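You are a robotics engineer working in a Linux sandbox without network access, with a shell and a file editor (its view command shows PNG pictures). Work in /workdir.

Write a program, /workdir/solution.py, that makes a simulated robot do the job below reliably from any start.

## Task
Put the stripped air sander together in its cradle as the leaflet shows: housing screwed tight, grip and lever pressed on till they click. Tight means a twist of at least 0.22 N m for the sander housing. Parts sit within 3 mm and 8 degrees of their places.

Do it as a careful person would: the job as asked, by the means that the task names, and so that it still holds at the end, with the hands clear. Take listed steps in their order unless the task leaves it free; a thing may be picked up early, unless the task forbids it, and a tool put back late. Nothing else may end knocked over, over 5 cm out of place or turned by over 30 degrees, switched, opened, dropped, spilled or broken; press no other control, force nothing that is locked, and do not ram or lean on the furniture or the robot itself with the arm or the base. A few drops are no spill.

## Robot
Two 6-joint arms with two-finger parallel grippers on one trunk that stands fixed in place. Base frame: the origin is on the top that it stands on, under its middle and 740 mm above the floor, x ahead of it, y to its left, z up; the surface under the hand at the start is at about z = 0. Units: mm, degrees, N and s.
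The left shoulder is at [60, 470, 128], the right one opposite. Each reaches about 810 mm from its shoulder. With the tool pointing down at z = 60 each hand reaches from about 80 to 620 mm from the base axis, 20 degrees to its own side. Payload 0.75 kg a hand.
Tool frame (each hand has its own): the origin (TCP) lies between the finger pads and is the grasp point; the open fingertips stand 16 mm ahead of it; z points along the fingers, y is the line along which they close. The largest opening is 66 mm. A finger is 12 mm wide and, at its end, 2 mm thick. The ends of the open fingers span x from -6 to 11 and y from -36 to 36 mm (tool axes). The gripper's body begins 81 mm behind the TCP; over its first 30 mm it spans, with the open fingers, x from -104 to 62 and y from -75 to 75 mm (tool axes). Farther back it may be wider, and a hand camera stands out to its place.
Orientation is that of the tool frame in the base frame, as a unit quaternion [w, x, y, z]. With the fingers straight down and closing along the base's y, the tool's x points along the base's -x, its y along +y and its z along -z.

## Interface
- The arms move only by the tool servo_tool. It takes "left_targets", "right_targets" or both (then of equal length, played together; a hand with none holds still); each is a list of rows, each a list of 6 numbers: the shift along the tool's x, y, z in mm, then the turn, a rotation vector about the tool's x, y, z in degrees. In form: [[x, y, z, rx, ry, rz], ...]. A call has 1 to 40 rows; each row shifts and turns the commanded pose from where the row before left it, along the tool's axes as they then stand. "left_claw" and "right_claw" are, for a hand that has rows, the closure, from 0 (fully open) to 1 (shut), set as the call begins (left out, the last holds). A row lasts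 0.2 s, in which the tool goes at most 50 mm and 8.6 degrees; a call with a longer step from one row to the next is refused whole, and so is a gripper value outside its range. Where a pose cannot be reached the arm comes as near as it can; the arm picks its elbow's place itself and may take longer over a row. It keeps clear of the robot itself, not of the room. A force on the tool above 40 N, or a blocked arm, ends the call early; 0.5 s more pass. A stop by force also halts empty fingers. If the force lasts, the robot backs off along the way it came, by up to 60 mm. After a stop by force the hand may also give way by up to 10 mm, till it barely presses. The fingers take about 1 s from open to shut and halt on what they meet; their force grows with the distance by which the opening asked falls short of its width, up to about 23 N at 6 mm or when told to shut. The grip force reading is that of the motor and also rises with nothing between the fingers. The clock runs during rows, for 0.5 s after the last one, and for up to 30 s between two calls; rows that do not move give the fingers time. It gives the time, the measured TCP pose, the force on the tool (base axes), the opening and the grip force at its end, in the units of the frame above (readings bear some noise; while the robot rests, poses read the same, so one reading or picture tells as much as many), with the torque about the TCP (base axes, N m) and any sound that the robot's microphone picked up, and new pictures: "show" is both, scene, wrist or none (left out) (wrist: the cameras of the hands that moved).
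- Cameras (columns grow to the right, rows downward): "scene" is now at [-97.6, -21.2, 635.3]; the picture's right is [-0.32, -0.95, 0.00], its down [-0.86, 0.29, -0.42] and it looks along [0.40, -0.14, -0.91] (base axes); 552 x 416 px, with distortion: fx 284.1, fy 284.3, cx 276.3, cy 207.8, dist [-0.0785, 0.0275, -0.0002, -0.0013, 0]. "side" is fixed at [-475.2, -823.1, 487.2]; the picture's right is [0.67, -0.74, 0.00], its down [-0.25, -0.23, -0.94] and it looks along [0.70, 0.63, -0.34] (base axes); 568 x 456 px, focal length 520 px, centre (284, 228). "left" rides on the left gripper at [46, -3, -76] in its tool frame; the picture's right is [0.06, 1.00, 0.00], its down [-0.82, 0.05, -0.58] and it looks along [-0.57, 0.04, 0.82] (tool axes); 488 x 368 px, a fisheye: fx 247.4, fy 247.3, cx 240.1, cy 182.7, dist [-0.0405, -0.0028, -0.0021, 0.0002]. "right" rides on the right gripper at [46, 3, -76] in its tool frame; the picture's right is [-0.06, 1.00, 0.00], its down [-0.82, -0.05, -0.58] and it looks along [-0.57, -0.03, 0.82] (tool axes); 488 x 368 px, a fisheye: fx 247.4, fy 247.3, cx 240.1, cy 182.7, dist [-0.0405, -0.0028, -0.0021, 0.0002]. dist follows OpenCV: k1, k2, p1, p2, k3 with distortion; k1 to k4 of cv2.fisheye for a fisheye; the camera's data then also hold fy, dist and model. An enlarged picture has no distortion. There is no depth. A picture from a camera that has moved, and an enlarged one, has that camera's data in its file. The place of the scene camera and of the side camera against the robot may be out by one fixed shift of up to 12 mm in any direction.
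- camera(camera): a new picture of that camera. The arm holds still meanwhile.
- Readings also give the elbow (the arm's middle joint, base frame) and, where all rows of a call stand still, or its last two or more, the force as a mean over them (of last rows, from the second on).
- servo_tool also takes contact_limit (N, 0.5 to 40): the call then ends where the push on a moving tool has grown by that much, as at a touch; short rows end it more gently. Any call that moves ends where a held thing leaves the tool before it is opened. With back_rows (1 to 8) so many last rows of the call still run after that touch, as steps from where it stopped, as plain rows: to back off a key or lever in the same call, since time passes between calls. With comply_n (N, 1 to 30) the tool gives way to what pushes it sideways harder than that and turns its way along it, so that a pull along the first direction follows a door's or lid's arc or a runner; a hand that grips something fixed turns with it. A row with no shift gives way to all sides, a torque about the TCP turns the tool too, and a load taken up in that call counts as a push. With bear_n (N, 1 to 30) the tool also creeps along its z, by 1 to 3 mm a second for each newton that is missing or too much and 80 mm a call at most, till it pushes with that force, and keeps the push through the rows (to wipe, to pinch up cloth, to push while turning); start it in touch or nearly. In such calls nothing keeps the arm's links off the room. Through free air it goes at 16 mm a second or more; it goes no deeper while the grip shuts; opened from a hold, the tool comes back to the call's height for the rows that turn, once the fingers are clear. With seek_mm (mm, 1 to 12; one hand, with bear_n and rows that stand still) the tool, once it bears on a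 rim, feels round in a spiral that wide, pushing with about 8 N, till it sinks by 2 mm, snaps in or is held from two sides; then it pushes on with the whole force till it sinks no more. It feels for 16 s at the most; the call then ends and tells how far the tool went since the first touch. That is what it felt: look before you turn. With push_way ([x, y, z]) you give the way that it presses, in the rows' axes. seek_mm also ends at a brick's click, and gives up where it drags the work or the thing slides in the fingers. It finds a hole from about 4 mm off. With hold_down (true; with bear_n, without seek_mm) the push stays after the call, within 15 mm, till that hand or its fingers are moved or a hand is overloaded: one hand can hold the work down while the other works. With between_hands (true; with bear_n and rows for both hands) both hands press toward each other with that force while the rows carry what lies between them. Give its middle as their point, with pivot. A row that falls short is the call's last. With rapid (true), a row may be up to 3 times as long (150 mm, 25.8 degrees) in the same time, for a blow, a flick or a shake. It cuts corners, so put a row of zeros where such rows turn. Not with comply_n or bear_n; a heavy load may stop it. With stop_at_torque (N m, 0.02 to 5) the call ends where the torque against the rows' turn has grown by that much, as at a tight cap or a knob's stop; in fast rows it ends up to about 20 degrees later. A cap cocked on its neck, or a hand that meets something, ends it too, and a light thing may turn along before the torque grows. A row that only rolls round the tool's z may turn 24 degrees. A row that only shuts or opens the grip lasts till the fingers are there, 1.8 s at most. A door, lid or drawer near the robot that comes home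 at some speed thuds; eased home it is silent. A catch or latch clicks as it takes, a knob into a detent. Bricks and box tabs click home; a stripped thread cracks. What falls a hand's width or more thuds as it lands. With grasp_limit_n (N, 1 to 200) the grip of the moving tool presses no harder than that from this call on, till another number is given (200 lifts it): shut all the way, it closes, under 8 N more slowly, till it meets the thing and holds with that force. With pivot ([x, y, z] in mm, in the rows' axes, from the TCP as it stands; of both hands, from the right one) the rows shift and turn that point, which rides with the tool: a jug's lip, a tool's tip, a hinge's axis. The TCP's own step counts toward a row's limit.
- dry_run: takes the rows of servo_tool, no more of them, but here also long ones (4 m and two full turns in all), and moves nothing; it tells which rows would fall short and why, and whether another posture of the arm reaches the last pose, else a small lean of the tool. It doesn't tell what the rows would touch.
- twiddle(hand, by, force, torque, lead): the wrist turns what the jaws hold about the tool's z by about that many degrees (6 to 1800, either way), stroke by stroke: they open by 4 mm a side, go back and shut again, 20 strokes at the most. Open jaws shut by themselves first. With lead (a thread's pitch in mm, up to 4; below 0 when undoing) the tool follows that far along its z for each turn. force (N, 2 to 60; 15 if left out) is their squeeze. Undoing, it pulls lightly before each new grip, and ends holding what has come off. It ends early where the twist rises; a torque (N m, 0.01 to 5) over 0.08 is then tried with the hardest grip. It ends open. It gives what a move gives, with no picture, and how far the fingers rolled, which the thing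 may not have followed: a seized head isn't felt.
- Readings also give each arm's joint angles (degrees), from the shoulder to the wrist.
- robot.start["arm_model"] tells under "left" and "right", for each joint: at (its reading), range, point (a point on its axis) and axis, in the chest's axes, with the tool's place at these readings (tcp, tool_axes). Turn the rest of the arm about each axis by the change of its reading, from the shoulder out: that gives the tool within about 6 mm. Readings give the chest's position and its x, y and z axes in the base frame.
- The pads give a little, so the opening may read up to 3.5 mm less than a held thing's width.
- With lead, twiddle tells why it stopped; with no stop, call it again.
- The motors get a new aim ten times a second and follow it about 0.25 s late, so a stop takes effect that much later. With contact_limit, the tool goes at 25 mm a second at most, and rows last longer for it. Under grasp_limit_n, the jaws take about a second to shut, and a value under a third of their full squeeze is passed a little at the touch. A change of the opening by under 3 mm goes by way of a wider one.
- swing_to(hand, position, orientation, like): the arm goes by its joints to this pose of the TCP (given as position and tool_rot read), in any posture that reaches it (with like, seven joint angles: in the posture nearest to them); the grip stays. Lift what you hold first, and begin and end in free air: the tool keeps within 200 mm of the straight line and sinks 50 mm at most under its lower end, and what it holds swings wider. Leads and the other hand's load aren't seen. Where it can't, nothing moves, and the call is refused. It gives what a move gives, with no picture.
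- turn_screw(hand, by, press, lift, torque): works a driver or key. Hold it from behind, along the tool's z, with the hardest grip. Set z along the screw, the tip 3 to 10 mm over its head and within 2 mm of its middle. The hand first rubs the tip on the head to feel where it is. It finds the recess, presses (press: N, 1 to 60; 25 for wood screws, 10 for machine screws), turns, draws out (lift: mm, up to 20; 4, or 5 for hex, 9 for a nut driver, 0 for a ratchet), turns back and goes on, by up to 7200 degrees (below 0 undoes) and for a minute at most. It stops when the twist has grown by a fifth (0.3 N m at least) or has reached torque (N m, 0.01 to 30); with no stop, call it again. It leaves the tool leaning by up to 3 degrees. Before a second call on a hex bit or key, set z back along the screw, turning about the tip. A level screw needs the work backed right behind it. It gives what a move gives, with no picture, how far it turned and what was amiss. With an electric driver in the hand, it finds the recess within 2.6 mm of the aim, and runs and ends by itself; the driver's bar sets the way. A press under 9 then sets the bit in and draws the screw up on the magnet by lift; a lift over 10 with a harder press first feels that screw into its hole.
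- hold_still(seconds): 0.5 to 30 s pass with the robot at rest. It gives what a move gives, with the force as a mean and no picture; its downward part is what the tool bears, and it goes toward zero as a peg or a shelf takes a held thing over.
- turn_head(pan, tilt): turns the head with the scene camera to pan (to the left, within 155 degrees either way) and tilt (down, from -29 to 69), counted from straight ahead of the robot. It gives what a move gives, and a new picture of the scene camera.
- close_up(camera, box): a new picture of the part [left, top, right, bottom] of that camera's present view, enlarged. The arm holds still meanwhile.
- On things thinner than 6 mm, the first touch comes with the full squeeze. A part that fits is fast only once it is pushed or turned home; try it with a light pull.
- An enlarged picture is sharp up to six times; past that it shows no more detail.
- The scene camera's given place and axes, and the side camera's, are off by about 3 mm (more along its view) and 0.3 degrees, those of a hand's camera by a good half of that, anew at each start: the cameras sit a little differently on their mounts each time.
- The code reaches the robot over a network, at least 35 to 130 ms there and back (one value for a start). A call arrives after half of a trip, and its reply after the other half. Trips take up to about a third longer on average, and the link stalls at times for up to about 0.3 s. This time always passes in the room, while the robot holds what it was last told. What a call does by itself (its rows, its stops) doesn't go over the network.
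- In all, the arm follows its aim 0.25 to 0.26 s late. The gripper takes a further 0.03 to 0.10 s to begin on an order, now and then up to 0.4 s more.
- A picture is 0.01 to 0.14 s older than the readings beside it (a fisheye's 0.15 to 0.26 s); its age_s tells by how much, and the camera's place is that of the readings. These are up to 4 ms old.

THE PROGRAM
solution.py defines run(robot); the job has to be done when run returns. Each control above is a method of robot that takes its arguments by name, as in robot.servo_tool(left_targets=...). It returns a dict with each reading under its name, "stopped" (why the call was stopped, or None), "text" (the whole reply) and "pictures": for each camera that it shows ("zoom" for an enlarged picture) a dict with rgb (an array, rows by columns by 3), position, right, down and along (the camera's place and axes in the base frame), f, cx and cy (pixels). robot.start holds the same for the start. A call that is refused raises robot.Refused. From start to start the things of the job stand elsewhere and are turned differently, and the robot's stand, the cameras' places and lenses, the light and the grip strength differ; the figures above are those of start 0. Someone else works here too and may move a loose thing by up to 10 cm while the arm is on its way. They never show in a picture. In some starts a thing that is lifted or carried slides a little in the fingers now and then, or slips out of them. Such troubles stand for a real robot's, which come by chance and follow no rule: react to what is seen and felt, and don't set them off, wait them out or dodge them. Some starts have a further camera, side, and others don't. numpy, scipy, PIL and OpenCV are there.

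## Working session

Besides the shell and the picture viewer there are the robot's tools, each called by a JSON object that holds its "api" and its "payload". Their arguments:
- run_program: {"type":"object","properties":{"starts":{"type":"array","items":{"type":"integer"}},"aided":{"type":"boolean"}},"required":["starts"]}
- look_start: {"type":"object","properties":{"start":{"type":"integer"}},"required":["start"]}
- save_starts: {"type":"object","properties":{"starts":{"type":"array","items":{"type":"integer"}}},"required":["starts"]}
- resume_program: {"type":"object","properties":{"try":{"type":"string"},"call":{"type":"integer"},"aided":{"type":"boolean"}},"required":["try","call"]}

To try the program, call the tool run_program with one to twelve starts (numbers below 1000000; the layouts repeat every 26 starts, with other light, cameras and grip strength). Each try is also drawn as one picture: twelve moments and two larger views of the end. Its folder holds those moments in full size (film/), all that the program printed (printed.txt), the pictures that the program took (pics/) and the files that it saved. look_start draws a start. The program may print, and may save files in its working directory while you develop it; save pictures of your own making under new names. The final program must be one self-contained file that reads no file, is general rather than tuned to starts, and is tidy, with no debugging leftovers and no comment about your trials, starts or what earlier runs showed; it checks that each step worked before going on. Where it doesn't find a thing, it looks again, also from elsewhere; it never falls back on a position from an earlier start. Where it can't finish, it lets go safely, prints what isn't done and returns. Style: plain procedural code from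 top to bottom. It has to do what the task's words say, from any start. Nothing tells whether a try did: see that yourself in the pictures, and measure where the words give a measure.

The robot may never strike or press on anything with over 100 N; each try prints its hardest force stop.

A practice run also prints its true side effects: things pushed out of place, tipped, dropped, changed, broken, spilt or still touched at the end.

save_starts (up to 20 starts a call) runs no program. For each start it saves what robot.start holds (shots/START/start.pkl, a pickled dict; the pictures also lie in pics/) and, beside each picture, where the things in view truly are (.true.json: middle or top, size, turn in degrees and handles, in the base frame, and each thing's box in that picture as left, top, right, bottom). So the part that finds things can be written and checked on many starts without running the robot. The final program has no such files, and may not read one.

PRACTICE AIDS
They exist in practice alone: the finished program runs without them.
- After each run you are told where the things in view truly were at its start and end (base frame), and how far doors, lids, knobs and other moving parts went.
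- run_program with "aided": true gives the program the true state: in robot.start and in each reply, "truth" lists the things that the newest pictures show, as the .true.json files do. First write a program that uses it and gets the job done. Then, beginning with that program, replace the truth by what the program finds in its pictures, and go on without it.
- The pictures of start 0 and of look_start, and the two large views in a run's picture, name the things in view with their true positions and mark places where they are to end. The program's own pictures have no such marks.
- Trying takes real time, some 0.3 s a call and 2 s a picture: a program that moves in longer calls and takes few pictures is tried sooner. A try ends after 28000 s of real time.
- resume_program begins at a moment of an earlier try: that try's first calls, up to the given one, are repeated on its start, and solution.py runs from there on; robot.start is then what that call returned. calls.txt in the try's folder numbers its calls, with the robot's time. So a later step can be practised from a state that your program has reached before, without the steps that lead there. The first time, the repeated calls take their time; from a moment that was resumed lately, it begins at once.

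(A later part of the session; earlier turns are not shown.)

```bash
cd /workdir && cat src/g_parts.py
```

```text
# ---------------------------------------------------------------- finding parts

def detail(thing):
    return apply(thing['T'], thing['model']['middle']), thing['model']['radius'] + 10


def loose(kind, T, sideways, up, tilt, twist):
    return body(kind, T, (sideways, sideways, up, tilt, tilt, twist * bool(MODELS[kind]['period'])))


def surroundings(arm, shot):
    return [hand_in(arm, shot), *(body(name, T) for name, T in arm['places'].items())]


def is_there(shot, part, least):
    """Whether a fitted part is truly there: a vane tells by its colour, the two plates differ by the pocket."""
    if part['kind'] == 'vane':
        view = shot['views'][-1]
        top = project(view, shot['T'], apply(part['T'], [[(x, 0, 20.5) for x in range(-3, 4)]]))
        return part['match'] > least / 2 and np.median(sample(view, top, 1)[..., 3]) > 14
    if 'plate' in part['kind'] and part['match'] > least:
        plate = body('upper plate', part['T'])
        fit(shot, [plate], (1.0,))
        return (plate['matches'][1] > 0.45) == (part['kind'] == 'upper plate')
    return part['match'] > least


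def confirm(arm, shot, kind, guess):
    """The pose of a part of this kind that a shot shows near a guess, or None."""
    part = loose(kind, guess, 3, 0.3, 0, 6)
    fit(shot, [part], (3, 2, 1.5, 1, 0.7), surroundings(arm, shot))
    return part['T'] if is_there(shot, part, 0.6) else None


def candidates(view, eye, kind, middle, levels):
    """Scores and poses of what looks like a part of this kind, on any of these levels near middle."""
    yaws = np.arange(0, MODELS[kind]['period'] or 1, 6)
    return [found for z in levels for found in scan(view, eye, [kind], middle, 135, 1.5, yaws, z)[:3] if found[0] > 0.3]


def look_down(arm, point):
    hand = arm['hand']
    view = viewpoint(point, bearing_from(hand, point), lean_to_reach(hand, point), 185)
    move(arm, raised(tool_pose(arm), 10), view, pace=40, opening=66)
    if arm['adrift']:
        swing(arm, view)
    return dict(look(arm, (point, 135)), slack=np.zeros(6))


def park(arm):
    if norm(tool_pose(arm)[:3, 3] - PARKED[arm['hand']][:3, 3]) > 40:
        move(arm, raised(tool_pose(arm), max(10, 200 - height(arm))), PARKED[arm['hand']], pace=40)


def likely_places(arm, kind, levels):
    """Look over the whole table with the head camera; gives places that may hold the part, best first."""
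    robot, found = arm['robot'], []
    park(arm)
    view = robot.turn_head(pan=-10, tilt=62)['pictures']['scene']
    eye = camera_pose(view)
    for x, y in itertools.product((110, 350), (-500, -260, -20, 220)):
        zoom = enlarge(robot, 'scene', view, eye, np.array([x, y, 20.0]), 165)
        found += candidates(zoom, eye, kind, (x, y), levels)
    places = []
    for _, T in sorted(found, key=lambda pair: -pair[0]):
        if all(norm(T[:3, 3] - place) > 70 for place in places):
            places.append(T[:3, 3])
    return places[:4]


def find(arm, kind, levels, hints=()):
    """The pose of a part that stands on one of these levels; looks first at the hints, then everywhere."""
    for places in hints, None:
        for place in likely_places(arm, kind, levels) if places is None else places:
            shot = look_down(arm, np.r_[place[:2], levels[0] + 10])
            for z in levels:
                for _, guess in candidates(shot['views'][-1], shot['T'], kind, place, [z]):
                    if (T := confirm(arm, shot, kind, guess)) is not None:
                        return T
    raise Mishap(f'cannot find the {kind}')


def find_holder(arm):
    """Look at the vane holder and note where it is now; gives the shot."""
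    places = arm['places']
    shot = look_down(arm, places['holder'][:3, 3])
    for _, guess in scan(shot['views'][0], shot['T'], ['holder'], places['holder'][:2, 3], 130, 3, np.arange(0, 180, 3))[:2]:
        holder = loose('holder', guess, 5, 0, 0, 3)
        fit(shot, [holder], (5, 3, 2, 1, 0.8), [hand_in(arm, shot)])
        if holder['match'] > 0.7:
            places['holder'] = holder['T']
            return shot
    raise Mishap('cannot find the vane holder')


def find_vane(arm):
    """Of the vanes in the holder, the one that is farthest from the shoulder."""
    shot = find_holder(arm)
    stands = [arm['places']['holder'] @ flat(x, 0, 10) for x in range(-64, 65, 32)]
    for stand in sorted(stands, key=lambda T: -norm(T[:3, 3] - shoulder(arm['hand']))):
        if (T := confirm(arm, shot, 'vane', stand)) is not None:
            return T
    raise Mishap('cannot find a vane')


def measure(arm, kind, T):
    """Where a part that should be near T truly is."""
    part = loose(kind, T, 4, 0.5, 5, 4) if kind == 'vane' else loose(kind, T, 4, 2, 0, 5)
    shot = dict(look(arm, detail(part)), slack=np.zeros(6))
    fit(shot, [part], (4, 3, 2, 1, 0.6, 0.4, 0.4), surroundings(arm, shot))
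    if not is_there(shot, part, 0.5):
        raise Mishap(f'the {kind} is no longer where it was')
    return part['T']


def facing(kind, T, yaw):
    """Of the poses in which a part looks the same as in T, the one turned nearest to yaw."""
    period = MODELS[kind]['period']
    return T @ flat(yaw=yaw - yaw_of(T) - (wrap(yaw - yaw_of(T), period) if period else 0))


def upright(T, z):
    """T set upright about the point of its axis at height z."""
    return flat(*apply(T, [0, 0, z]) - z * UP, yaw_of(T))


# ---------------------------------------------------------------- handling parts
# A grasp is the tool's pose in the frame of a part.  arm['load'] is the kind of part in the fingers and
# arm['held'] its pose in the tool frame.  built holds the kind and the pose on the cradle of each part of the work.

SNAP_FITS = ('grip', 'lever')
SLIPS = sorted(itertools.product((0, 4, -4), (0, 5, -5), (0, 12, -12)), key=np.count_nonzero)
RESTS = sorted(itertools.product((0, 4, 9, 15, 22, 30, 38), (0, 5, -5, 10)), key=np.count_nonzero)


def holding(arm):
    width = MODELS[arm['load']]['width'] if arm['load'] else np.inf
    return max(width - 4.5, 0.8) < arm['gap'] < width + 1.5


def take_hold(arm, kind, T, grasp):
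    """Come down on a part that stands at T and shut the fingers on it."""
    tips = T @ grasp @ FINGERTIPS
    if settle(arm, raised(tips, T[2, 3] + MODELS[kind]['height'] + 10 - tips[2, 3]), within=1.0):
        lower(arm, tips[2, 3])
    if height(arm) > tips[2, 3] + 3:
        raise Mishap(f'cannot get the fingers round the {kind}')
    ease(arm)
    set_fingers(arm, 0)
    arm['load'], arm['held'] = kind, inv(tool_pose(arm)) @ T
    if not holding(arm):
        raise Mishap(f'the fingers have missed the {kind}')


def pick(arm, kind, T, grasp):
    """Take a part from where it was seen."""
    shape, level = MODELS[kind], apply(grasp, TIP)[2]
    over = raised(upright(T, level) @ grasp, shape['height'] - level + 15)
    move(arm, raised(over, 30), over, pace=40, opening=shape['width'] + 12)
    T = upright(measure(arm, kind, T), level)
    take_hold(arm, kind, T, grasp)
    if T[2, 3] < 30:
        arm['home'] = T
    move(arm, raised(tool_pose(arm), 55), pace=10)
    if not holding(arm):
        raise Mishap(f'the {kind} has slipped out of the fingers')


def sight_work(arm, built, guide, part):
    """Take a shot of the work and of a part at it; correct the arm's model, the foot's pose and the guide's.

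    Gives the shot and what may hide the part in it.
    """
    cradle = body('cradle', arm['places']['cradle'])
    work = {name: body(kind, cradle['T'] @ T) for name, (kind, T) in built.items()}
    for name in {'foot', guide}:
        work[name]['slack'] = np.array([1, 1, 0, 0, 0, 0.7] if name == 'foot' else [1, 1, 1, 0, 0, 4.0])
    marks = [cradle, *(thing for thing in work.values() if thing['slack'].any())]
    shot = look(arm, (cradle['T'][:3, 3] + 30 * UP, 110), detail(part))
    fit(shot, marks, (4, 3, 2, 1, 0.6, 0.5), [hand_in(arm, shot), part, *(t for t in work.values() if not t['slack'].any())])
    if cradle['match'] < 0.5:
        raise Mishap('cannot make out the cradle')
    believe(arm, shot)
    for name in {'foot', guide}:
        if work[name]['match'] > 0.5:
            built[name] = (built[name][0], inv(cradle['T']) @ work[name]['T'])
    return dict(shot, slack=np.zeros(6)), [hand_in(arm, shot), *work.values()]


def placed(arm, built, name):
    return arm['places']['cradle'] @ built[name][1]


def best_fit(shot, parts, screens):
    """Fit guesses at a part one after the other, till one is good; gives the best."""
    best = None
    for part in parts:
        fit(shot, [part], (3, 2, 1, 0.6, 0.4, 0.4), screens)
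        best = max(best or part, part, key=lambda thing: thing['match'])
        if best['match'] > (0.82 if part['kind'] == 'housing' else 0.7):
            break
    return best


def check_held(arm, built, guide):
    """Measure where the tool is against the work, and how the part sits in the fingers."""
    kind = arm['load']
    if not holding(arm):
        raise Mishap(f'the {kind} has slipped out of the fingers')
    shot, screens = sight_work(arm, built, guide, body(kind, tool_pose(arm) @ arm['held']))
    slips = (FINGERTIPS @ frame(ry(tilt), (dx, 0, dz)) @ inv(FINGERTIPS) for dx, dz, tilt in SLIPS)
    part = best_fit(shot, (loose(kind, tool_pose(arm) @ slip @ arm['held'], 2, 1.5, 3, 3) for slip in slips),
                    [dict(screens[0], model=hand_model(arm['gap'] + 2))])
    if part['match'] < 0.5:
        raise Mishap(f'cannot make out the {kind} in the fingers')
    arm['held'] = inv(tool_pose(arm)) @ part['T']


def inspect(arm, kind, built, guide, seat, grasp):
    """Where a part that should be at seat, on the guide, truly is; None if it isn't on the work."""
    T = placed(arm, built, guide) @ seat
    view = raised(T @ grasp, max(118, T[2, 3] + MODELS[kind]['height'] + 22) - apply(T @ grasp, TIP)[2])
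    if norm(between(tool_pose(arm), view)) > 12:
        move(arm, raised(tool_pose(arm), max(0, apply(view, TIP)[2] - height(arm))), raised(view, 10), view)
    shot, screens = sight_work(arm, built, guide, body(kind, T))
    T = placed(arm, built, guide) @ seat
    part = best_fit(shot, (loose(kind, T @ flat(z=z, yaw=yaw), 1, 3, 2, 5) for z, yaw in RESTS), screens)
    return part['T'] if is_there(shot, part, 0.55) and part['T'][2, 3] > T[2, 3] - 4 else None


def feed(arm, z):
    """Lower the held part to about height z, wiggling it where it catches."""
    for push, radius in ((4, 3), (7, 5), (10, 0)):
        if lower(arm, z, arm['held'], push, 3.5) or height(arm, arm['held']) < z + 2.5 or arm['snapped']:
            return True
        if radius:
            wiggle(arm, radius)
    return False


def press_home(arm):
    """Press the held part on till it is heard to snap in."""
    for _ in range(7):
        if arm['snapped'] or strain(arm) > 11 or slide(arm, -2 * UP, pace=1.5)['stopped']:
            break
    return arm['snapped']


def insert(arm, built, guide, seat, entry, end):
    """Bring the held part over its seat on the guide, and down from height entry, where it meets the work, to end."""
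    def hovering(clear):
        T = placed(arm, built, guide) @ seat
        return raised(T, entry + clear - T[2, 3])

    kind, high = arm['load'], hovering(15) @ inv(arm['held'])
    move(arm, raised(tool_pose(arm), max(0, high[2, 3] - 10 - tool_pose(arm)[2, 3])), raised(high, 15), high)
    for _ in range(4):
        check_held(arm, built, guide)
        if settle(arm, hovering(4), arm['held']) and feed(arm, end) and (kind not in SNAP_FITS or press_home(arm)):
            return
        ease(arm)
        move(arm, raised(tool_pose(arm), 18 + entry - height(arm, arm['held'])), pace=10)
    raise Mishap(f'the {kind} does not go in')


def let_go(arm, z):
    """Open the fingers a little and draw them straight up to height z."""
    width = max(arm['gap'], MODELS[arm['load']]['width'] if arm['load'] else 0)
    ease(arm)
    set_fingers(arm, width + np.clip(width, 5, 8))
    arm['load'] = None
    move(arm, raised(tool_pose(arm), max(z - height(arm), 2)), pace=10)


def free_hand(arm):
    """After a mishap: put a part that is still held back where it came from, and draw the hand up."""
    if holding(arm) and arm['home'] is not None:
        over = raised(arm['home'], 30) @ inv(arm['held'])
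        move(arm, raised(tool_pose(arm), 20), raised(over, 80), over)
        settle(arm, raised(arm['home'], 10), arm['held'])
        feed(arm, arm['home'][2, 3])
    let_go(arm, 150)


def sits_right(kind, T, goal):
    limits = (2.5, 2.5, 3, 8, 8, 12) if kind == 'vane' else (2, 2, 1.6, 3, 3, 7)
    return T is not None and kind not in SNAP_FITS and (abs(between(goal, T)) < limits).all()


def install(arm, built, name, kind, guide, seat, grasp, entry, end, levels=(), hints=(), turn_by=0):
    """One try at fetching a part and putting it at seat, on the guide; an earlier try may have left it on the work.

    The hand takes it facing turn_by degrees from straight ahead, as nearly as the part allows.
    """
    T = inspect(arm, kind, built, guide, seat, grasp) if arm['brought'] == name else None
    if not sits_right(kind, T, placed(arm, built, guide) @ seat):
        if T is None:
            T = find_vane(arm) if kind == 'vane' else find(arm, kind, levels, hints)
            T = facing(kind, T, bearing_from(arm['hand'], T[:3, 3]) + turn_by - wrap(yaw_of(grasp) + 180))
        pick(arm, kind, T, grasp)
        arm['brought'], arm['snapped'] = name, False
        insert(arm, built, guide, seat, entry, end)
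        let_go(arm, max(118, end + MODELS[kind]['height'] + 20))
        if kind in SNAP_FITS:
            T = placed(arm, built, guide) @ seat
        elif not sits_right(kind, T := inspect(arm, kind, built, guide, seat, grasp), placed(arm, built, guide) @ seat):
            raise Mishap(f'the {kind} does not sit right')
    built[name], arm['home'], arm['snapped'] = (kind, inv(arm['places']['cradle']) @ T), None, False


def clear_of(floor, grasp):
    """The least height of a part at which the fingers that hold it stay clear of a floor."""
    return floor + 1.5 - apply(grasp, TIP)[2] + 5 * abs(grasp[2, 0])
```

```bash
cd /workdir && cat src/a_geom.py src/d_arm.py
```

```text
"""Assemble the air sander.

Every thing has a small model of its edges.  The head camera finds the things roughly; the hand
cameras measure them, and the part in the fingers, right before each grasp and each insertion.
Lengths are in mm, angles in degrees, poses are 4 x 4 matrices in the base frame.
"""
import itertools

import cv2
import numpy as np
from scipy.optimize import least_squares
from scipy.spatial import ConvexHull
from scipy.spatial.transform import Rotation


# ---------------------------------------------------------------- poses and arm geometry

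SIDE = {'left': -1, 'right': 1}
UP = np.array([0.0, 0.0, 1.0])
TIP = np.array([3.7, 0.0, 15.2])        # middle between the fingertips' ends, in the tool frame
inv = np.linalg.inv
norm = np.linalg.norm


def turn(vector):
    return cv2.Rodrigues(np.radians(np.asarray(vector, float)))[0]


def turn_vector(R):
    return Rotation.from_matrix(R[:3, :3]).as_rotvec(degrees=True)


def ry(angle):
    return turn([0, angle, 0])


def rz(angle):
    return turn([0, 0, angle])


def frame(R=np.eye(3), p=(0, 0, 0)):
    T = np.eye(4)
    T[:3, :3], T[:3, 3] = R, p
    return T


def flat(x=0.0, y=0.0, z=0.0, yaw=0.0):
    return frame(rz(yaw), (x, y, z))


def apply(T, points):
    return np.asarray(points, float) @ T[:3, :3].T + T[:3, 3]


def moved(T, step):
    """T shifted by step[:3] and turned about its own origin by step[3:], both in base axes."""
    return frame(turn(step[3:]) @ T[:3, :3], T[:3, 3] + step[:3])


def raised(T, dz):
    return frame(T[:3, :3], T[:3, 3] + dz * UP)


def between(A, B):
    """The step that takes pose A to pose B."""
    return np.r_[B[:3, 3] - A[:3, 3], turn_vector(B[:3, :3] @ A[:3, :3].T)]


def wrap(angle, period=360.0):
    return (angle + period / 2) % period - period / 2


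def yaw_of(T):
    return np.degrees(np.arctan2(T[1, 0], T[0, 0]))


def tilt_of(T):
    return np.degrees(np.arccos(np.clip(T[2, 2], -1, 1)))


def tool_at(tip, yaw, lean=0.0):
    """Tool pose with the fingertips at tip, facing yaw, the fingers leaning forward from straight down."""
    R = rz(yaw) @ ry(180 - lean)
    return frame(R, np.asarray(tip, float) - R @ TIP)


def shoulder(hand):
    return np.array([60.0, -470.0 * SIDE[hand], 128.0])


def bearing_from(hand, point):
    d = np.asarray(point)[:2] - shoulder(hand)[:2]
    return np.degrees(np.arctan2(d[1], d[0]))


def forward(hand, q):
    s = SIDE[hand]
    R = rz(s * q[0]) @ ry(q[1])
    p = shoulder(hand) + R @ [60, 0, 300]
    R = R @ ry(q[2])
    p = p + R @ [0, 0, 300]
    R = R @ rz(s * q[3]) @ ry(q[4]) @ rz(s * q[5])
    return frame(R, p + R @ [0, 0, 199.8])


def inverse(hand, T):
    """Joint angles for a tool pose, with the elbow up; beyond reach, those of the stretched arm."""
    s, upper = SIDE[hand], np.hypot(60, 300)
    wrist = T[:3, 3] - 199.8 * T[:3, 2] - shoulder(hand)
    bend = np.arccos(np.clip((wrist @ wrist - upper ** 2 - 300 ** 2) / (600 * upper), -1, 1))
    rise = np.arctan2(norm(wrist[:2]), wrist[2]) - np.arctan2(300 * np.sin(bend), upper + 300 * np.cos(bend))
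    base, lift, elbow = np.degrees([np.arctan2(wrist[1], wrist[0]), rise - np.arctan2(60, 300),
                                    bend + np.arctan2(60, 300)])
    a, b, c = Rotation.from_matrix((rz(base) @ ry(lift + elbow)).T @ T[:3, :3]).as_euler('ZYZ', degrees=True)
    return np.array([s * base, lift, elbow, s * a, b, s * c])


def jacobian(pose_of, q):
    T = pose_of(q)
    return np.stack([between(T, pose_of(q + 0.01 * d)) / 0.01 for d in np.eye(6)], 1)


# ---------------------------------------------------------------- moving an arm
# An arm is a dict: 'q' are its joint readings, 'told' is the pose it was last told to hold.  Its
# joints sag and stick, so the two differ by an amount that depends on the way the arm came.

FINGERTIPS = frame(p=TIP)
APPROACH = np.array([[-7, 10, 24], [-7, 10, 24], [-3, 4, 21], [0, 0, 18], [0, 0, 12], [0, 0, 6], [0, 0, 2], [0, 0, 0]])


class Mishap(Exception):
    """A try at a step has gone wrong."""


def new_arm(robot, hand):
    arm = {'robot': robot, 'hand': hand, 'errors': np.zeros(14), 'fix': np.zeros(6), 'lag': 0.0,
           'load': None, 'home': None, 'brought': None, 'snapped': False, 'lens': robot.start['pictures'][hand]}
    note(arm, robot.start)
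    arm['mount'] = inv(forward(hand, arm['q'])) @ camera_pose(arm['lens'])
    return arm


def note(arm, reply):
    """Take over the readings of a reply; the tool's position refines the coarser joint angles."""
    hand = arm['hand']
    q = np.delete(np.array(reply[hand + '_joint angles'], float), 2)
    J = jacobian(lambda a: forward(hand, a), q)[:3]
    miss = reply[hand + '_position'] - forward(hand, q)[:3, 3]
    arm['q'] = q + J.T @ np.linalg.solve(J @ J.T + 9 * np.eye(3), miss)
    arm['gap'] = reply[hand + '_finger_gap']
    arm['snapped'] |= 'snap' in reply['text'] or 'click' in reply['text']
    return reply


def levers(q):
    """How far the wrist is out from the shoulder and from the elbow, level."""
    fore = 300 * np.sin(np.radians(q[1] + q[2]))
    return (ry(q[1]) @ [60, 0, 300])[0] + fore, fore


def joint_errors(errors, q):
    return errors[:6] + np.r_[0, errors[6:8] * np.array(levers(q)) / 400, 0, 0, 0]


def model_pose(hand, errors, q):
    return forward(hand, q + joint_errors(errors, q)) @ frame(turn(errors[11:14]), errors[8:11])


def tool_pose(arm, q=None):
    """Where the tool truly is: the calibrated model with the correction from the last look."""
    return moved(model_pose(arm['hand'], arm['errors'], arm['q'] if q is None else q), arm['fix'])


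def joints_for(arm, T):
    errors = arm['errors']
    q = inverse(arm['hand'], moved(T, -arm['fix']) @ inv(frame(turn(errors[11:14]), errors[8:11])))
    return q - joint_errors(errors, q - errors[:6])


def command_for(arm, q, way=0):
    """The pose to command for joints that are to move up (1) or down (-1) to q, or to rest there (0)."""
    out, fore = levers(q)
    sag = np.array([0, 0.0026 * out, 0.0016 * fore, 0, 0.1, 0])
    stick = np.array([0.3, 0.1 + 0.0013 * out, 0.42, 0.2, 0.15, 0.4])
    return forward(arm['hand'], q - sag + way * stick)


def as_read(arm, step, point=FINGERTIPS):
    """A true step of a point of the tool, as a step of the tool in the arm's own reckoning."""
    goal = moved(tool_pose(arm) @ point, np.asarray(step, float)) @ inv(point)
    return between(*(forward(arm['hand'], joints_for(arm, T)) for T in (tool_pose(arm), goal)))


def send(arm, commands, opening=None, **options):
    """Play commanded poses, one a row where they are close enough; the fingers go to the opening meanwhile."""
    hand, rows = arm['hand'], []
    if opening is not None:
        options[hand + '_claw'] = float(np.clip(1 - opening / 66.4, 0, 1))
    for command in commands:
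        start, whole = arm['told'], between(arm['told'], command)
        parts = int(max(norm(whole[:3]) / 48, norm(whole[3:]) / 8.4)) + 1
        for k in range(1, parts + 1):
            step = inv(arm['told']) @ moved(start, whole * k / parts)
            row = np.r_[step[:3, 3].round(1), turn_vector(step).round(2)]
            arm['told'] = arm['told'] @ frame(turn(row[3:]), row[:3])
            rows.append(row.tolist())
    for first in range(0, len(rows), 40):
        reply = note(arm, arm['robot'].servo_tool(**{hand + '_targets': rows[first:first + 40]}, **options))
        if reply['stopped'] or 'out of reach' in reply['text']:
            arm['told'], arm['adrift'] = command_for(arm, arm['q']), True
            break
    return reply


def swing(arm, T):
    """Go to a pose through free air; this also makes the arm's command known exactly."""
    q = joints_for(arm, T)
    told = command_for(arm, q)
    x, y, z, w = Rotation.from_matrix(told[:3, :3]).as_quat()
    note(arm, arm['robot'].swing_to(hand=arm['hand'], position=told[:3, 3].tolist(), orientation=[w, x, y, z],
                                    like=np.insert(q, 2, 0).tolist()))
    arm['told'], arm['adrift'] = told, False


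def move(arm, *poses, pace=30, **options):
    """Take the fingertips along straight lines, at most about pace mm a row, easing in and out."""
    stops = [tool_pose(arm), *poses]
    angles = [arm['q']] + [joints_for(arm, T) for T in poses]
    tips = np.array([apply(T, TIP) for T in stops])
    lengths = np.maximum(norm(np.diff(tips, axis=0), axis=1), 4.5 * abs(np.diff(angles, axis=0)).max(1))
    ends = np.r_[0, np.cumsum(lengths + 1e-6)]
    count = int(1.3 * ends[-1] / pace) + 2
    t = np.arange(1, count + 1) / count
    commands, last = [], arm['q']
    for at in ends[-1] * (0.4 * t + 0.6 * t * t * (3 - 2 * t)):
        k = min(np.searchsorted(ends, at), len(poses))
        share = (at - ends[k - 1]) / (ends[k] - ends[k - 1])
        R = tool_pose(arm, angles[k - 1] + share * (angles[k] - angles[k - 1]))[:3, :3]
        q = joints_for(arm, frame(R, tips[k - 1] + share * (tips[k] - tips[k - 1]) - R @ TIP))
        commands.append(command_for(arm, q, np.clip((q - last) / 0.05, -1, 1)))
        last = q
    return send(arm, commands + commands[-1:], **options)


def shift(arm, offsets, **options):
    """Play shifts from the present command, one a row, without any turn."""
    axes = np.array([as_read(arm, 10 * d)[:3] / 10 for d in np.eye(6)[:3]])
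    return send(arm, [moved(arm['told'], np.r_[offset @ axes, 0, 0, 0]) for offset in np.array(offsets, float)], **options)


def slide(arm, step, pace=5.0, **options):
    count = int(norm(step) / pace) + 1
    return shift(arm, np.outer(np.r_[1:count + 1, count] / count, step), **options)


def settle(arm, goal, point=FINGERTIPS, within=0.7, within_degrees=1.0, tries=7):
    """Bring a point of the tool to hover at goal.

    Each try comes in from the same side and from above, so the joints stick alike each time, and
    a descent from there runs straight.  The tool is turned no more than it has to be.
    """
    approach = APPROACH @ rz(bearing_from(arm['hand'], goal[:3, 3])).T
    q = joints_for(arm, raised(goal, 3) @ inv(point))
    aim = command_for(arm, q, np.sign(q - joints_for(arm, moved(goal, np.r_[approach[2], 0, 0, 0]) @ inv(point))))
    for k in range(tries):
        if send(arm, [moved(aim, np.r_[offset, 0, 0, 0]) for offset in approach])['stopped']:
            return False
        arm['lag'] += strain(arm)
        miss = between(tool_pose(arm) @ point, goal)
        level = norm(miss[3:]) < within_degrees * (1 + 0.25 * k)
        if level and norm(miss[:2]) < within * (1 + 0.1 * k) and -4 < miss[2] < 1.5:
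            return True
        step = as_read(arm, np.r_[miss[:3] + UP, miss[3:] * (not level)], point) * (1 if k < 2 else 0.7)
        aim = moved(aim, np.r_[step[:3], step[3:] * (not level)])
    return norm(miss[:2]) < 3 * within and abs(miss[2]) < 5 and norm(miss[3:]) < 4


def height(arm, point=FINGERTIPS):
    return (tool_pose(arm) @ point)[2, 3]


def strain(arm):
    """How much farther the command lies below the tool than in a free descent; 10 mm press with 3 N."""
    return forward(arm['hand'], arm['q'])[2, 3] - arm['told'][2, 3] - arm['lag']


def lower(arm, z, point=FINGERTIPS, push=5.0, stride=8.0):
    """Descend straight till a point of the tool is at height z; False if it is held up on the way."""
    while (left := height(arm, point) - z) > 0.5:
        if strain(arm) > push:
            return False
        step = min(max(left - 1.5, min(left, 1.5), 1.0), stride)
        if slide(arm, -step * UP, pace=0.8 + step / 3)['stopped']:
            return False
    return True


def ease(arm):
    """Take the push off, without lifting."""
    slide(arm, (max(strain(arm), 0) + 2) * UP)


def wiggle(arm, radius):
    angles = np.radians(np.arange(1, 16) * 60)
    size = radius * np.minimum(1, np.minimum(np.arange(1, 16) / 3, np.arange(14, -1, -1) / 6))
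    shift(arm, np.c_[size * np.cos(angles), size * np.sin(angles), 0 * size])


def roll(arm, angle, pace, **options):
    """Turn the tool about its own axis, sinking as the housing's thread does."""
    count = int(angle / pace) + 1
    turns = np.r_[1:count + 1, count] * angle / count
    return send(arm, [arm['told'] @ flat(z=1.5 * a / 360, yaw=a) for a in turns], **options)


def set_fingers(arm, opening):
    return send(arm, [arm['told']] * int(3 + abs(opening - arm['gap']) / 16), opening)
```

```bash
cd /workdir && cat src/b_models.py src/e_look.py src/f_survey.py
```

```text
# ---------------------------------------------------------------- models of the things
# An edge is (points, tangents, colour): it runs counter-clockwise round a patch that has more of
# that colour than its surroundings (None: any contrast).  A contour is the outline of a convex
# shape, which depends on the eye.  Solids hide what lies behind them.

WOOD = (0.9, 0.0, -0.6, 0)               # weights of red, green, blue and redness
YELLOW = (0.2, 0.5, -0.8, 0)
RED = (0.6, -0.7, -0.3, 0)
RUST = (0, 0, 0, 1)
BRIGHT = (0.45, 0.45, 0.45, 0)
DARK = (-0.45, -0.45, -0.45, 0)
SLOTS = (36, 108, 180, 252, 324)


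def minus(colour):
    return tuple(-c for c in colour)


def ring(r, z, x=0.0, y=0.0, n=48):
    a = np.linspace(0, 2 * np.pi, n, endpoint=False)
    return np.stack([x + r * np.cos(a), y + r * np.sin(a), np.full(n, float(z))], 1)


def corners(x0, x1, y0, y1, z):
    return np.array([[x0, y0, z], [x1, y0, z], [x1, y1, z], [x0, y1, z]], float)


def block(x0, x1, y0, y1, z0, z1):
    return np.vstack([corners(x0, x1, y0, y1, z0), corners(x0, x1, y0, y1, z1)])


def drum(*profile, x=0.0, n=72):
    return np.vstack([ring(r, z, x, n=n) for r, z in profile])


def circle(r, z, colour, x=0.0, y=0.0):
    points = ring(r, z, x, y, int(np.clip(4 * r, 16, 110)))
    along = np.roll(points, -1, 0) - np.roll(points, 1, 0)
    return points, along / norm(along, axis=1)[:, None], colour


def polyline(points, colour, pitch, closed=True):
    points = np.array(points, float)
    if closed:
        points = np.vstack([points, points[:1]])
    steps = np.diff(points, axis=0)
    ends = np.r_[0, np.cumsum(norm(steps, axis=1))]
    count = max(2, round(ends[-1] / pitch))
    at = (np.arange(count) + 0.5) * ends[-1] / count
    k = np.searchsorted(ends, at) - 1
    along = steps[k] / norm(steps[k], axis=1)[:, None]
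    return points[k] + along * (at - ends[k])[:, None], along, colour


def model(edges=(), contours=(), solids=(), **facts):
    """Facts: height of the top over the model's origin, width for the fingers, period of its symmetry."""
    points = np.vstack([part[0] for part in (*edges, *contours)])
    middle = (points.min(0) + points.max(0)) / 2
    return dict(edges=list(edges), contours=list(contours), middle=middle, radius=norm(points - middle, axis=1).max(), **facts,
                solids=[np.unique(ConvexHull(s).equations.round(5), axis=0) for s in solids])


def board(length, width, top, solids=()):
    a, b = length / 2, width / 2
    return model([polyline(corners(-a, a, -b, b, top), WOOD, 4)], solids=solids, height=top, width=width, period=180)


def foot_model():
    tab = corners(-88, -45.4, -10, 10, 29)
    return model([circle(61.6, 9.6, YELLOW), circle(3.78, 93.8, BRIGHT), circle(0.8, 85.7, BRIGHT, 20.7),
                  circle(25.8, 46.8, None), polyline(tab, None, 3, False)],
                 solids=[drum((52, 12), (52, 24), (38, 36), (26, 46.5)), block(-88, -46, -10, 10, 16, 29),
                         drum((5, 47), (5, 92), n=16), drum((2, 47), (2, 82), x=20.5, n=12)])


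def plate_model(middle):
    disc = drum((25, 0.3), (25, 8.7))
    return model([circle(24.75, 9, None), middle, circle(2.9, 9, DARK, 20.5)], [(disc, None)], [disc],
                 height=9, width=50, period=360)


def rotor_model():
    slot = [[15.3, 2.45, 22], [6.8, 2.45, 22], [6.8, -2.45, 22], [15.3, -2.45, 22]]
    arc = ring(15.96, 22, n=72)[2:13] @ rz(1).T
    return model([circle(5.78, 22, DARK), *(polyline(apply(flat(yaw=a), slot), DARK, 1.2, False) for a in SLOTS),
                  *(polyline(apply(flat(yaw=a), arc), None, 1.5, False) for a in SLOTS)],
                 solids=[drum((16, 0), (16, 20))], height=22, width=32, period=72)


def vane_model():
    shape = np.vstack([block(-4.25, 4.25, -1.2, 1.2, 0.4, 20.6), block(-3.85, 3.85, -1.6, 1.6, 0.4, 20.6),
                       block(-3.85, 3.85, -1.2, 1.2, 0, 21)])
    ends = [polyline([[x, -1.2, 20.8], [x, 1.2, 20.8]], None, 0.6, False) for x in (-4.05, 4.05)]
    return model(ends, [(shape, RUST)], [shape], height=21, width=3.2, period=180)


def housing_model():
    shell = drum((29.85, 0.5), (29.85, 63.5))
    nut = np.array([[x, y, 30.3 + z] for x in (75, 85.8) for y, z, _ in ring(8.95, 0, n=6)])
    return model([circle(29.12, 64, None), circle(12.96, 64, DARK), polyline(corners(51.9, 60.3, -8.2, 8.2, 44.1), DARK, 1.2)],
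                 [(shell, None), (nut, YELLOW)], [shell, block(28, 76, -14, 14, 18, 44)], height=64, width=60, period=360)


def grip_model():
    dome = drum((28.97, 6), *((28.97 * t, 14 + 5 * (1 - t * t) ** 0.52) for t in (1, 0.95, 0.85, 0.7, 0.5, 0.25)))
    return model([circle(28.97, 14, None)], [(dome, DARK)], [dome], height=19, width=58, period=0)


def lever_model():
    half = np.array([[43.1, 11.8, 5.3], [43.1, 11.8, 24.5], [35.7, 11.8, 24.5], [10.5, 11.8, 46.4], [-5, 18.3, 46.4],
                     *ring(8.5, 46.4, -34.9, 9.8, 16)[4:9]])
    outline = np.vstack([half, half[::-1] * [1, -1, 1]])
    ramp, paddle = outline[[2, 3, -4, -3]], outline[3:-3]
    return model([polyline(outline[1:-1], None, 2, False), polyline(outline[[-2, -1, 0, 1]], None, 1)],
                 solids=[block(28, 43.1, -12, 12, 6, 24.5), np.vstack([ramp, ramp - 6 * UP]), np.vstack([paddle, paddle - 3 * UP])],
                 height=47, width=24, period=360)


def finger_outline(gap, side):
    """Corners of one finger: along its far inner edge, its end and its near outer edge."""
    far, near = TIP + [-5, gap / 2 - 0.15, 0], TIP + [5, gap / 2 - 0.15, 0]
    outer = near + [0, 1.55, 0]
    return np.array([far + [-10.6, 2.95, -30], far, near, outer, outer + [5.6, 14.7, -30]]) * [1, side, 1]


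def hand_model(gap):
    edges, solids = [], []
    for side in (1, -1):
        edges.append(polyline(finger_outline(gap, side)[::side], None, 1.0, False))
        wedge = np.vstack([corners(-1.3, 8.7, -0.15, 1.4, 15.2), corners(-26, 22, 6.5, 36, -55)])
        solids.append((wedge + [0, gap / 2, 0]) * [1, side, 1])
    return model(edges, solids=solids)


MODELS = {
    'tray': board(240, 160, 11.4),
    'holder': board(160, 40, 16.2, [block(-80, 80, -20, 20, 0, 16.2)]),
    'rest': board(130, 120, 11.2),
    'cradle': board(190, 160, 11.4, [block(-90, -70, -27.6, 27.6, 0, 32)]),
    'foot': foot_model(),
    'bearing': model([circle(11.75, 8, RED), circle(7.85, 8, minus(RED)), circle(5.85, 8, DARK)],
                     solids=[drum((14, 0), (14, 8))], height=8, width=28, period=0),
    'lower plate': plate_model(circle(6.2, 9, DARK)),
    'upper plate': plate_model(circle(14.9, 9, None)),
    'cylinder': model([circle(24.8, 22, None), circle(19.54, 22, DARK, -2.55), circle(2.7, 22, DARK, 20.5)],
                      [(drum((25, 0.3), (25, 21.7)), DARK)], [drum((25, 0), (25, 20))], height=22, width=50, period=360),
    'rotor': rotor_model(),
    'vane': vane_model(),
    'housing': housing_model(),
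    'grip': grip_model(),
    'lever': lever_model(),
}


def body(kind, T, slack=(0, 0, 0, 0, 0, 0)):
    """A thing at pose T; slack is how far a fit may expect it to be off (mm and degrees, base axes)."""
    return {'kind': kind, 'model': MODELS[kind], 'T': T, 'slack': np.array(slack, float)}


# ---------------------------------------------------------------- looking and calibrating

CALIBRATED = (1.5, 1.5, 1.5, 0.3, 0.3, 0.3)
RIGID = (0, 0, 0, 0, 0, 0)


def enlarge(robot, camera, lens, T, middle, radius):
    """A close-up of a ball in the camera's view."""
    height, width = lens['rgb'].shape[:2]
    pixels = project(lens, T, middle + apply(frame(T[:3, :3]), ring(radius, 0, n=12)))
    centre = (pixels.min(0) + pixels.max(0)) / 2
    half = np.clip(np.ptp(pixels, axis=0).max() / 2, 35, height / 2 - 1)
    centre = np.clip(centre, half, np.array([width, height]) - half)
    box = np.r_[centre - half, centre + half].astype(int).tolist()
    return robot.close_up(camera=camera, box=box)['pictures']['zoom']


def look(arm, *details):
    """A shot from the hand camera, with a close-up for each (point, radius)."""
    robot, hand = arm['robot'], arm['hand']
    T = tool_pose(arm) @ arm['mount']
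    views = [robot.camera(camera=hand)['pictures'][hand]]
    views += [enlarge(robot, hand, arm['lens'], T, np.asarray(point, float), radius) for point, radius in details]
    return {'views': views, 'T': T, 'slack': np.array(CALIBRATED)}


def hand_in(arm, shot):
    return {'kind': 'hand', 'model': hand_model(arm['gap']), 'T': shot['T'] @ inv(arm['mount']), 'slack': np.zeros(6)}


def believe(arm, shot):
    """Correct the arm's model so that it agrees with the camera pose that a fit has found."""
    arm['fix'] = between(model_pose(arm['hand'], arm['errors'], arm['q']), shot['T'] @ inv(arm['mount']))


def find_fingertips(arm):
    """The camera is not quite where it is said to be: measure it against the fingers."""
    shot = dict(look(arm, (apply(tool_pose(arm), TIP), 42)), slack=np.zeros(6))
    fingers = dict(hand_in(arm, shot), slack=np.array([4, 4, 4, 0, 0, 0.0]))
    fit(shot, [fingers], (4, 3, 2, 1, 0.5, 0.4, 0.4))
    if fingers['match'] > 0.6:
        arm['mount'] = inv(fingers['T']) @ shot['T']
    return fingers['match'] > 0.6


def viewpoint(point, yaw, lean, distance):
    """A tool pose from which the hand camera has a clear view of a point that far ahead."""
    R = rz(yaw) @ ry(180 - lean)
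    return frame(R, np.asarray(point, float) - R @ [8 - 0.17 * distance, 0, distance])


def sight_board(arm, kinds, T, spread):
    """Where the camera is against a board that should lie within spread of T; None if it isn't seen."""
    shot = look(arm, (T[:3, 3], 135))
    screens = [hand_in(arm, shot)]
    for _, guess in scan(shot['views'][0], shot['T'], kinds, T[:2, 3], spread, 3, yaw_of(T) + np.arange(-9, 10, 1.5))[:2]:
        trial = dict(shot, T=T @ inv(guess) @ shot['T'], slack=np.array([25, 25, 12, 4, 4, 4.0]))
        screens = [hand_in(arm, trial)]
        things = [body(kind, T) for kind in kinds]
        fit(trial, things, (10, 8, 6, 4, 3, 2, 1.2, 0.8, 0.8), screens)
        if things[0]['match'] > 0.7:
            return inv(T) @ trial['T']
    return None


def calibrate(arm, boards, sightings):
    """Find the joints' errors and the boards' places that explain all sightings (name, q, camera on board)."""
    names = sorted({name for name, _, _ in sightings})
    expected = np.r_[1, 1.5, 1.5, 2, 2, 2, 0.5, 0.5, 0.5, 0.5, 0.8, 0.2, 0.2, 0.2, [8, 8, 1] * len(names)]

    def placed(x):
        return {name: moved(boards[name], [dx, dy, 0, 0, 0, da]) for name, (dx, dy, da) in zip(names, x[14:].reshape(-1, 3))}

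    def misses(x):
        places = placed(x)
        steps = [between(model_pose(arm['hand'], x[:14], q) @ arm['mount'] @ inv(seen), places[name])
                 for name, q, seen in sightings]
        return np.r_[(np.array(steps) / [0.5, 0.5, 0.5, 0.2, 0.2, 0.15]).ravel(), x / expected]

    result = least_squares(misses, np.zeros(len(expected)), loss='soft_l1', f_scale=2, max_nfev=30)
    arm['errors'], arm['fix'] = result.x[:14], np.zeros(6)
    return placed(result.x)


# ---------------------------------------------------------------- finding the way about

PARKED = {'left': tool_at([300, 440, 260], -8), 'right': tool_at([300, -470, 290], 0)}
BOARDS = {'cradle': (['cradle', 'foot'], 360), 'tray': (['tray'], 180), 'holder': (['holder'], 180), 'rest': (['rest'], 180)}


def find_boards(robot):
    """The boards' places from the head camera, which turns to look again for any that it misses."""
    boards = {}
    for pan, tilt in ((-10, 62), (-35, 60), (25, 60)):
        view = robot.turn_head(pan=pan, tilt=tilt)['pictures']['scene']
        eye = camera_pose(view)
        for name, (kinds, period) in BOARDS.items():
            for _, rough in [] if name in boards else scan(view, eye, kinds, (250, -80), 480, 4, np.arange(0, period, 4))[:2]:
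                zoom = enlarge(robot, 'scene', view, eye, rough[:3, 3], 150)
                board = body(name, scan(zoom, eye, kinds, rough[:2, 3], 12, 3, np.arange(0, period, 2))[0][1], (8, 8, 0, 0, 0, 3))
                fit({'views': [view], 'T': eye, 'slack': np.zeros(6)}, [board], (6, 4, 4))
                if board['match'] > 0.55:
                    boards[name] = board['T']
                    break
        if len(boards) == len(BOARDS):
            return boards
    raise Mishap('cannot see the ' + ', '.join(name for name in BOARDS if name not in boards))


def lean_to_reach(hand, point):
    """How far the fingers must lean forward for the arm to work at a point, neither stretched nor cramped."""
    return float(np.interp(norm(point[:2] - shoulder(hand)[:2]), [115, 200, 525, 640], [-30, 0, 0, 30]))


def survey(arm, boards, views):
    """Calibrate an arm on views (board, turn, distance) of the boards; gives their places as this arm has them."""
    hand, sightings, places = arm['hand'], [], dict(boards)
    have_fingertips = False
    for name, roll, distance in views:
        middle = places[name][:3, 3]
        lean = lean_to_reach(hand, middle) * 1.2
        move(arm, viewpoint(middle, bearing_from(hand, middle) + roll, lean, distance), pace=36)
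        have_fingertips = have_fingertips or find_fingertips(arm)
        seen = sight_board(arm, BOARDS[name][0], places[name], 60)
        if seen is not None:
            sightings.append((name, arm['q'], seen))
            places.update(calibrate(arm, boards, sightings))
    if len(sightings) < 3 or not have_fingertips:
        raise Mishap(f'the {hand} hand camera cannot make out the boards')
    return places
```

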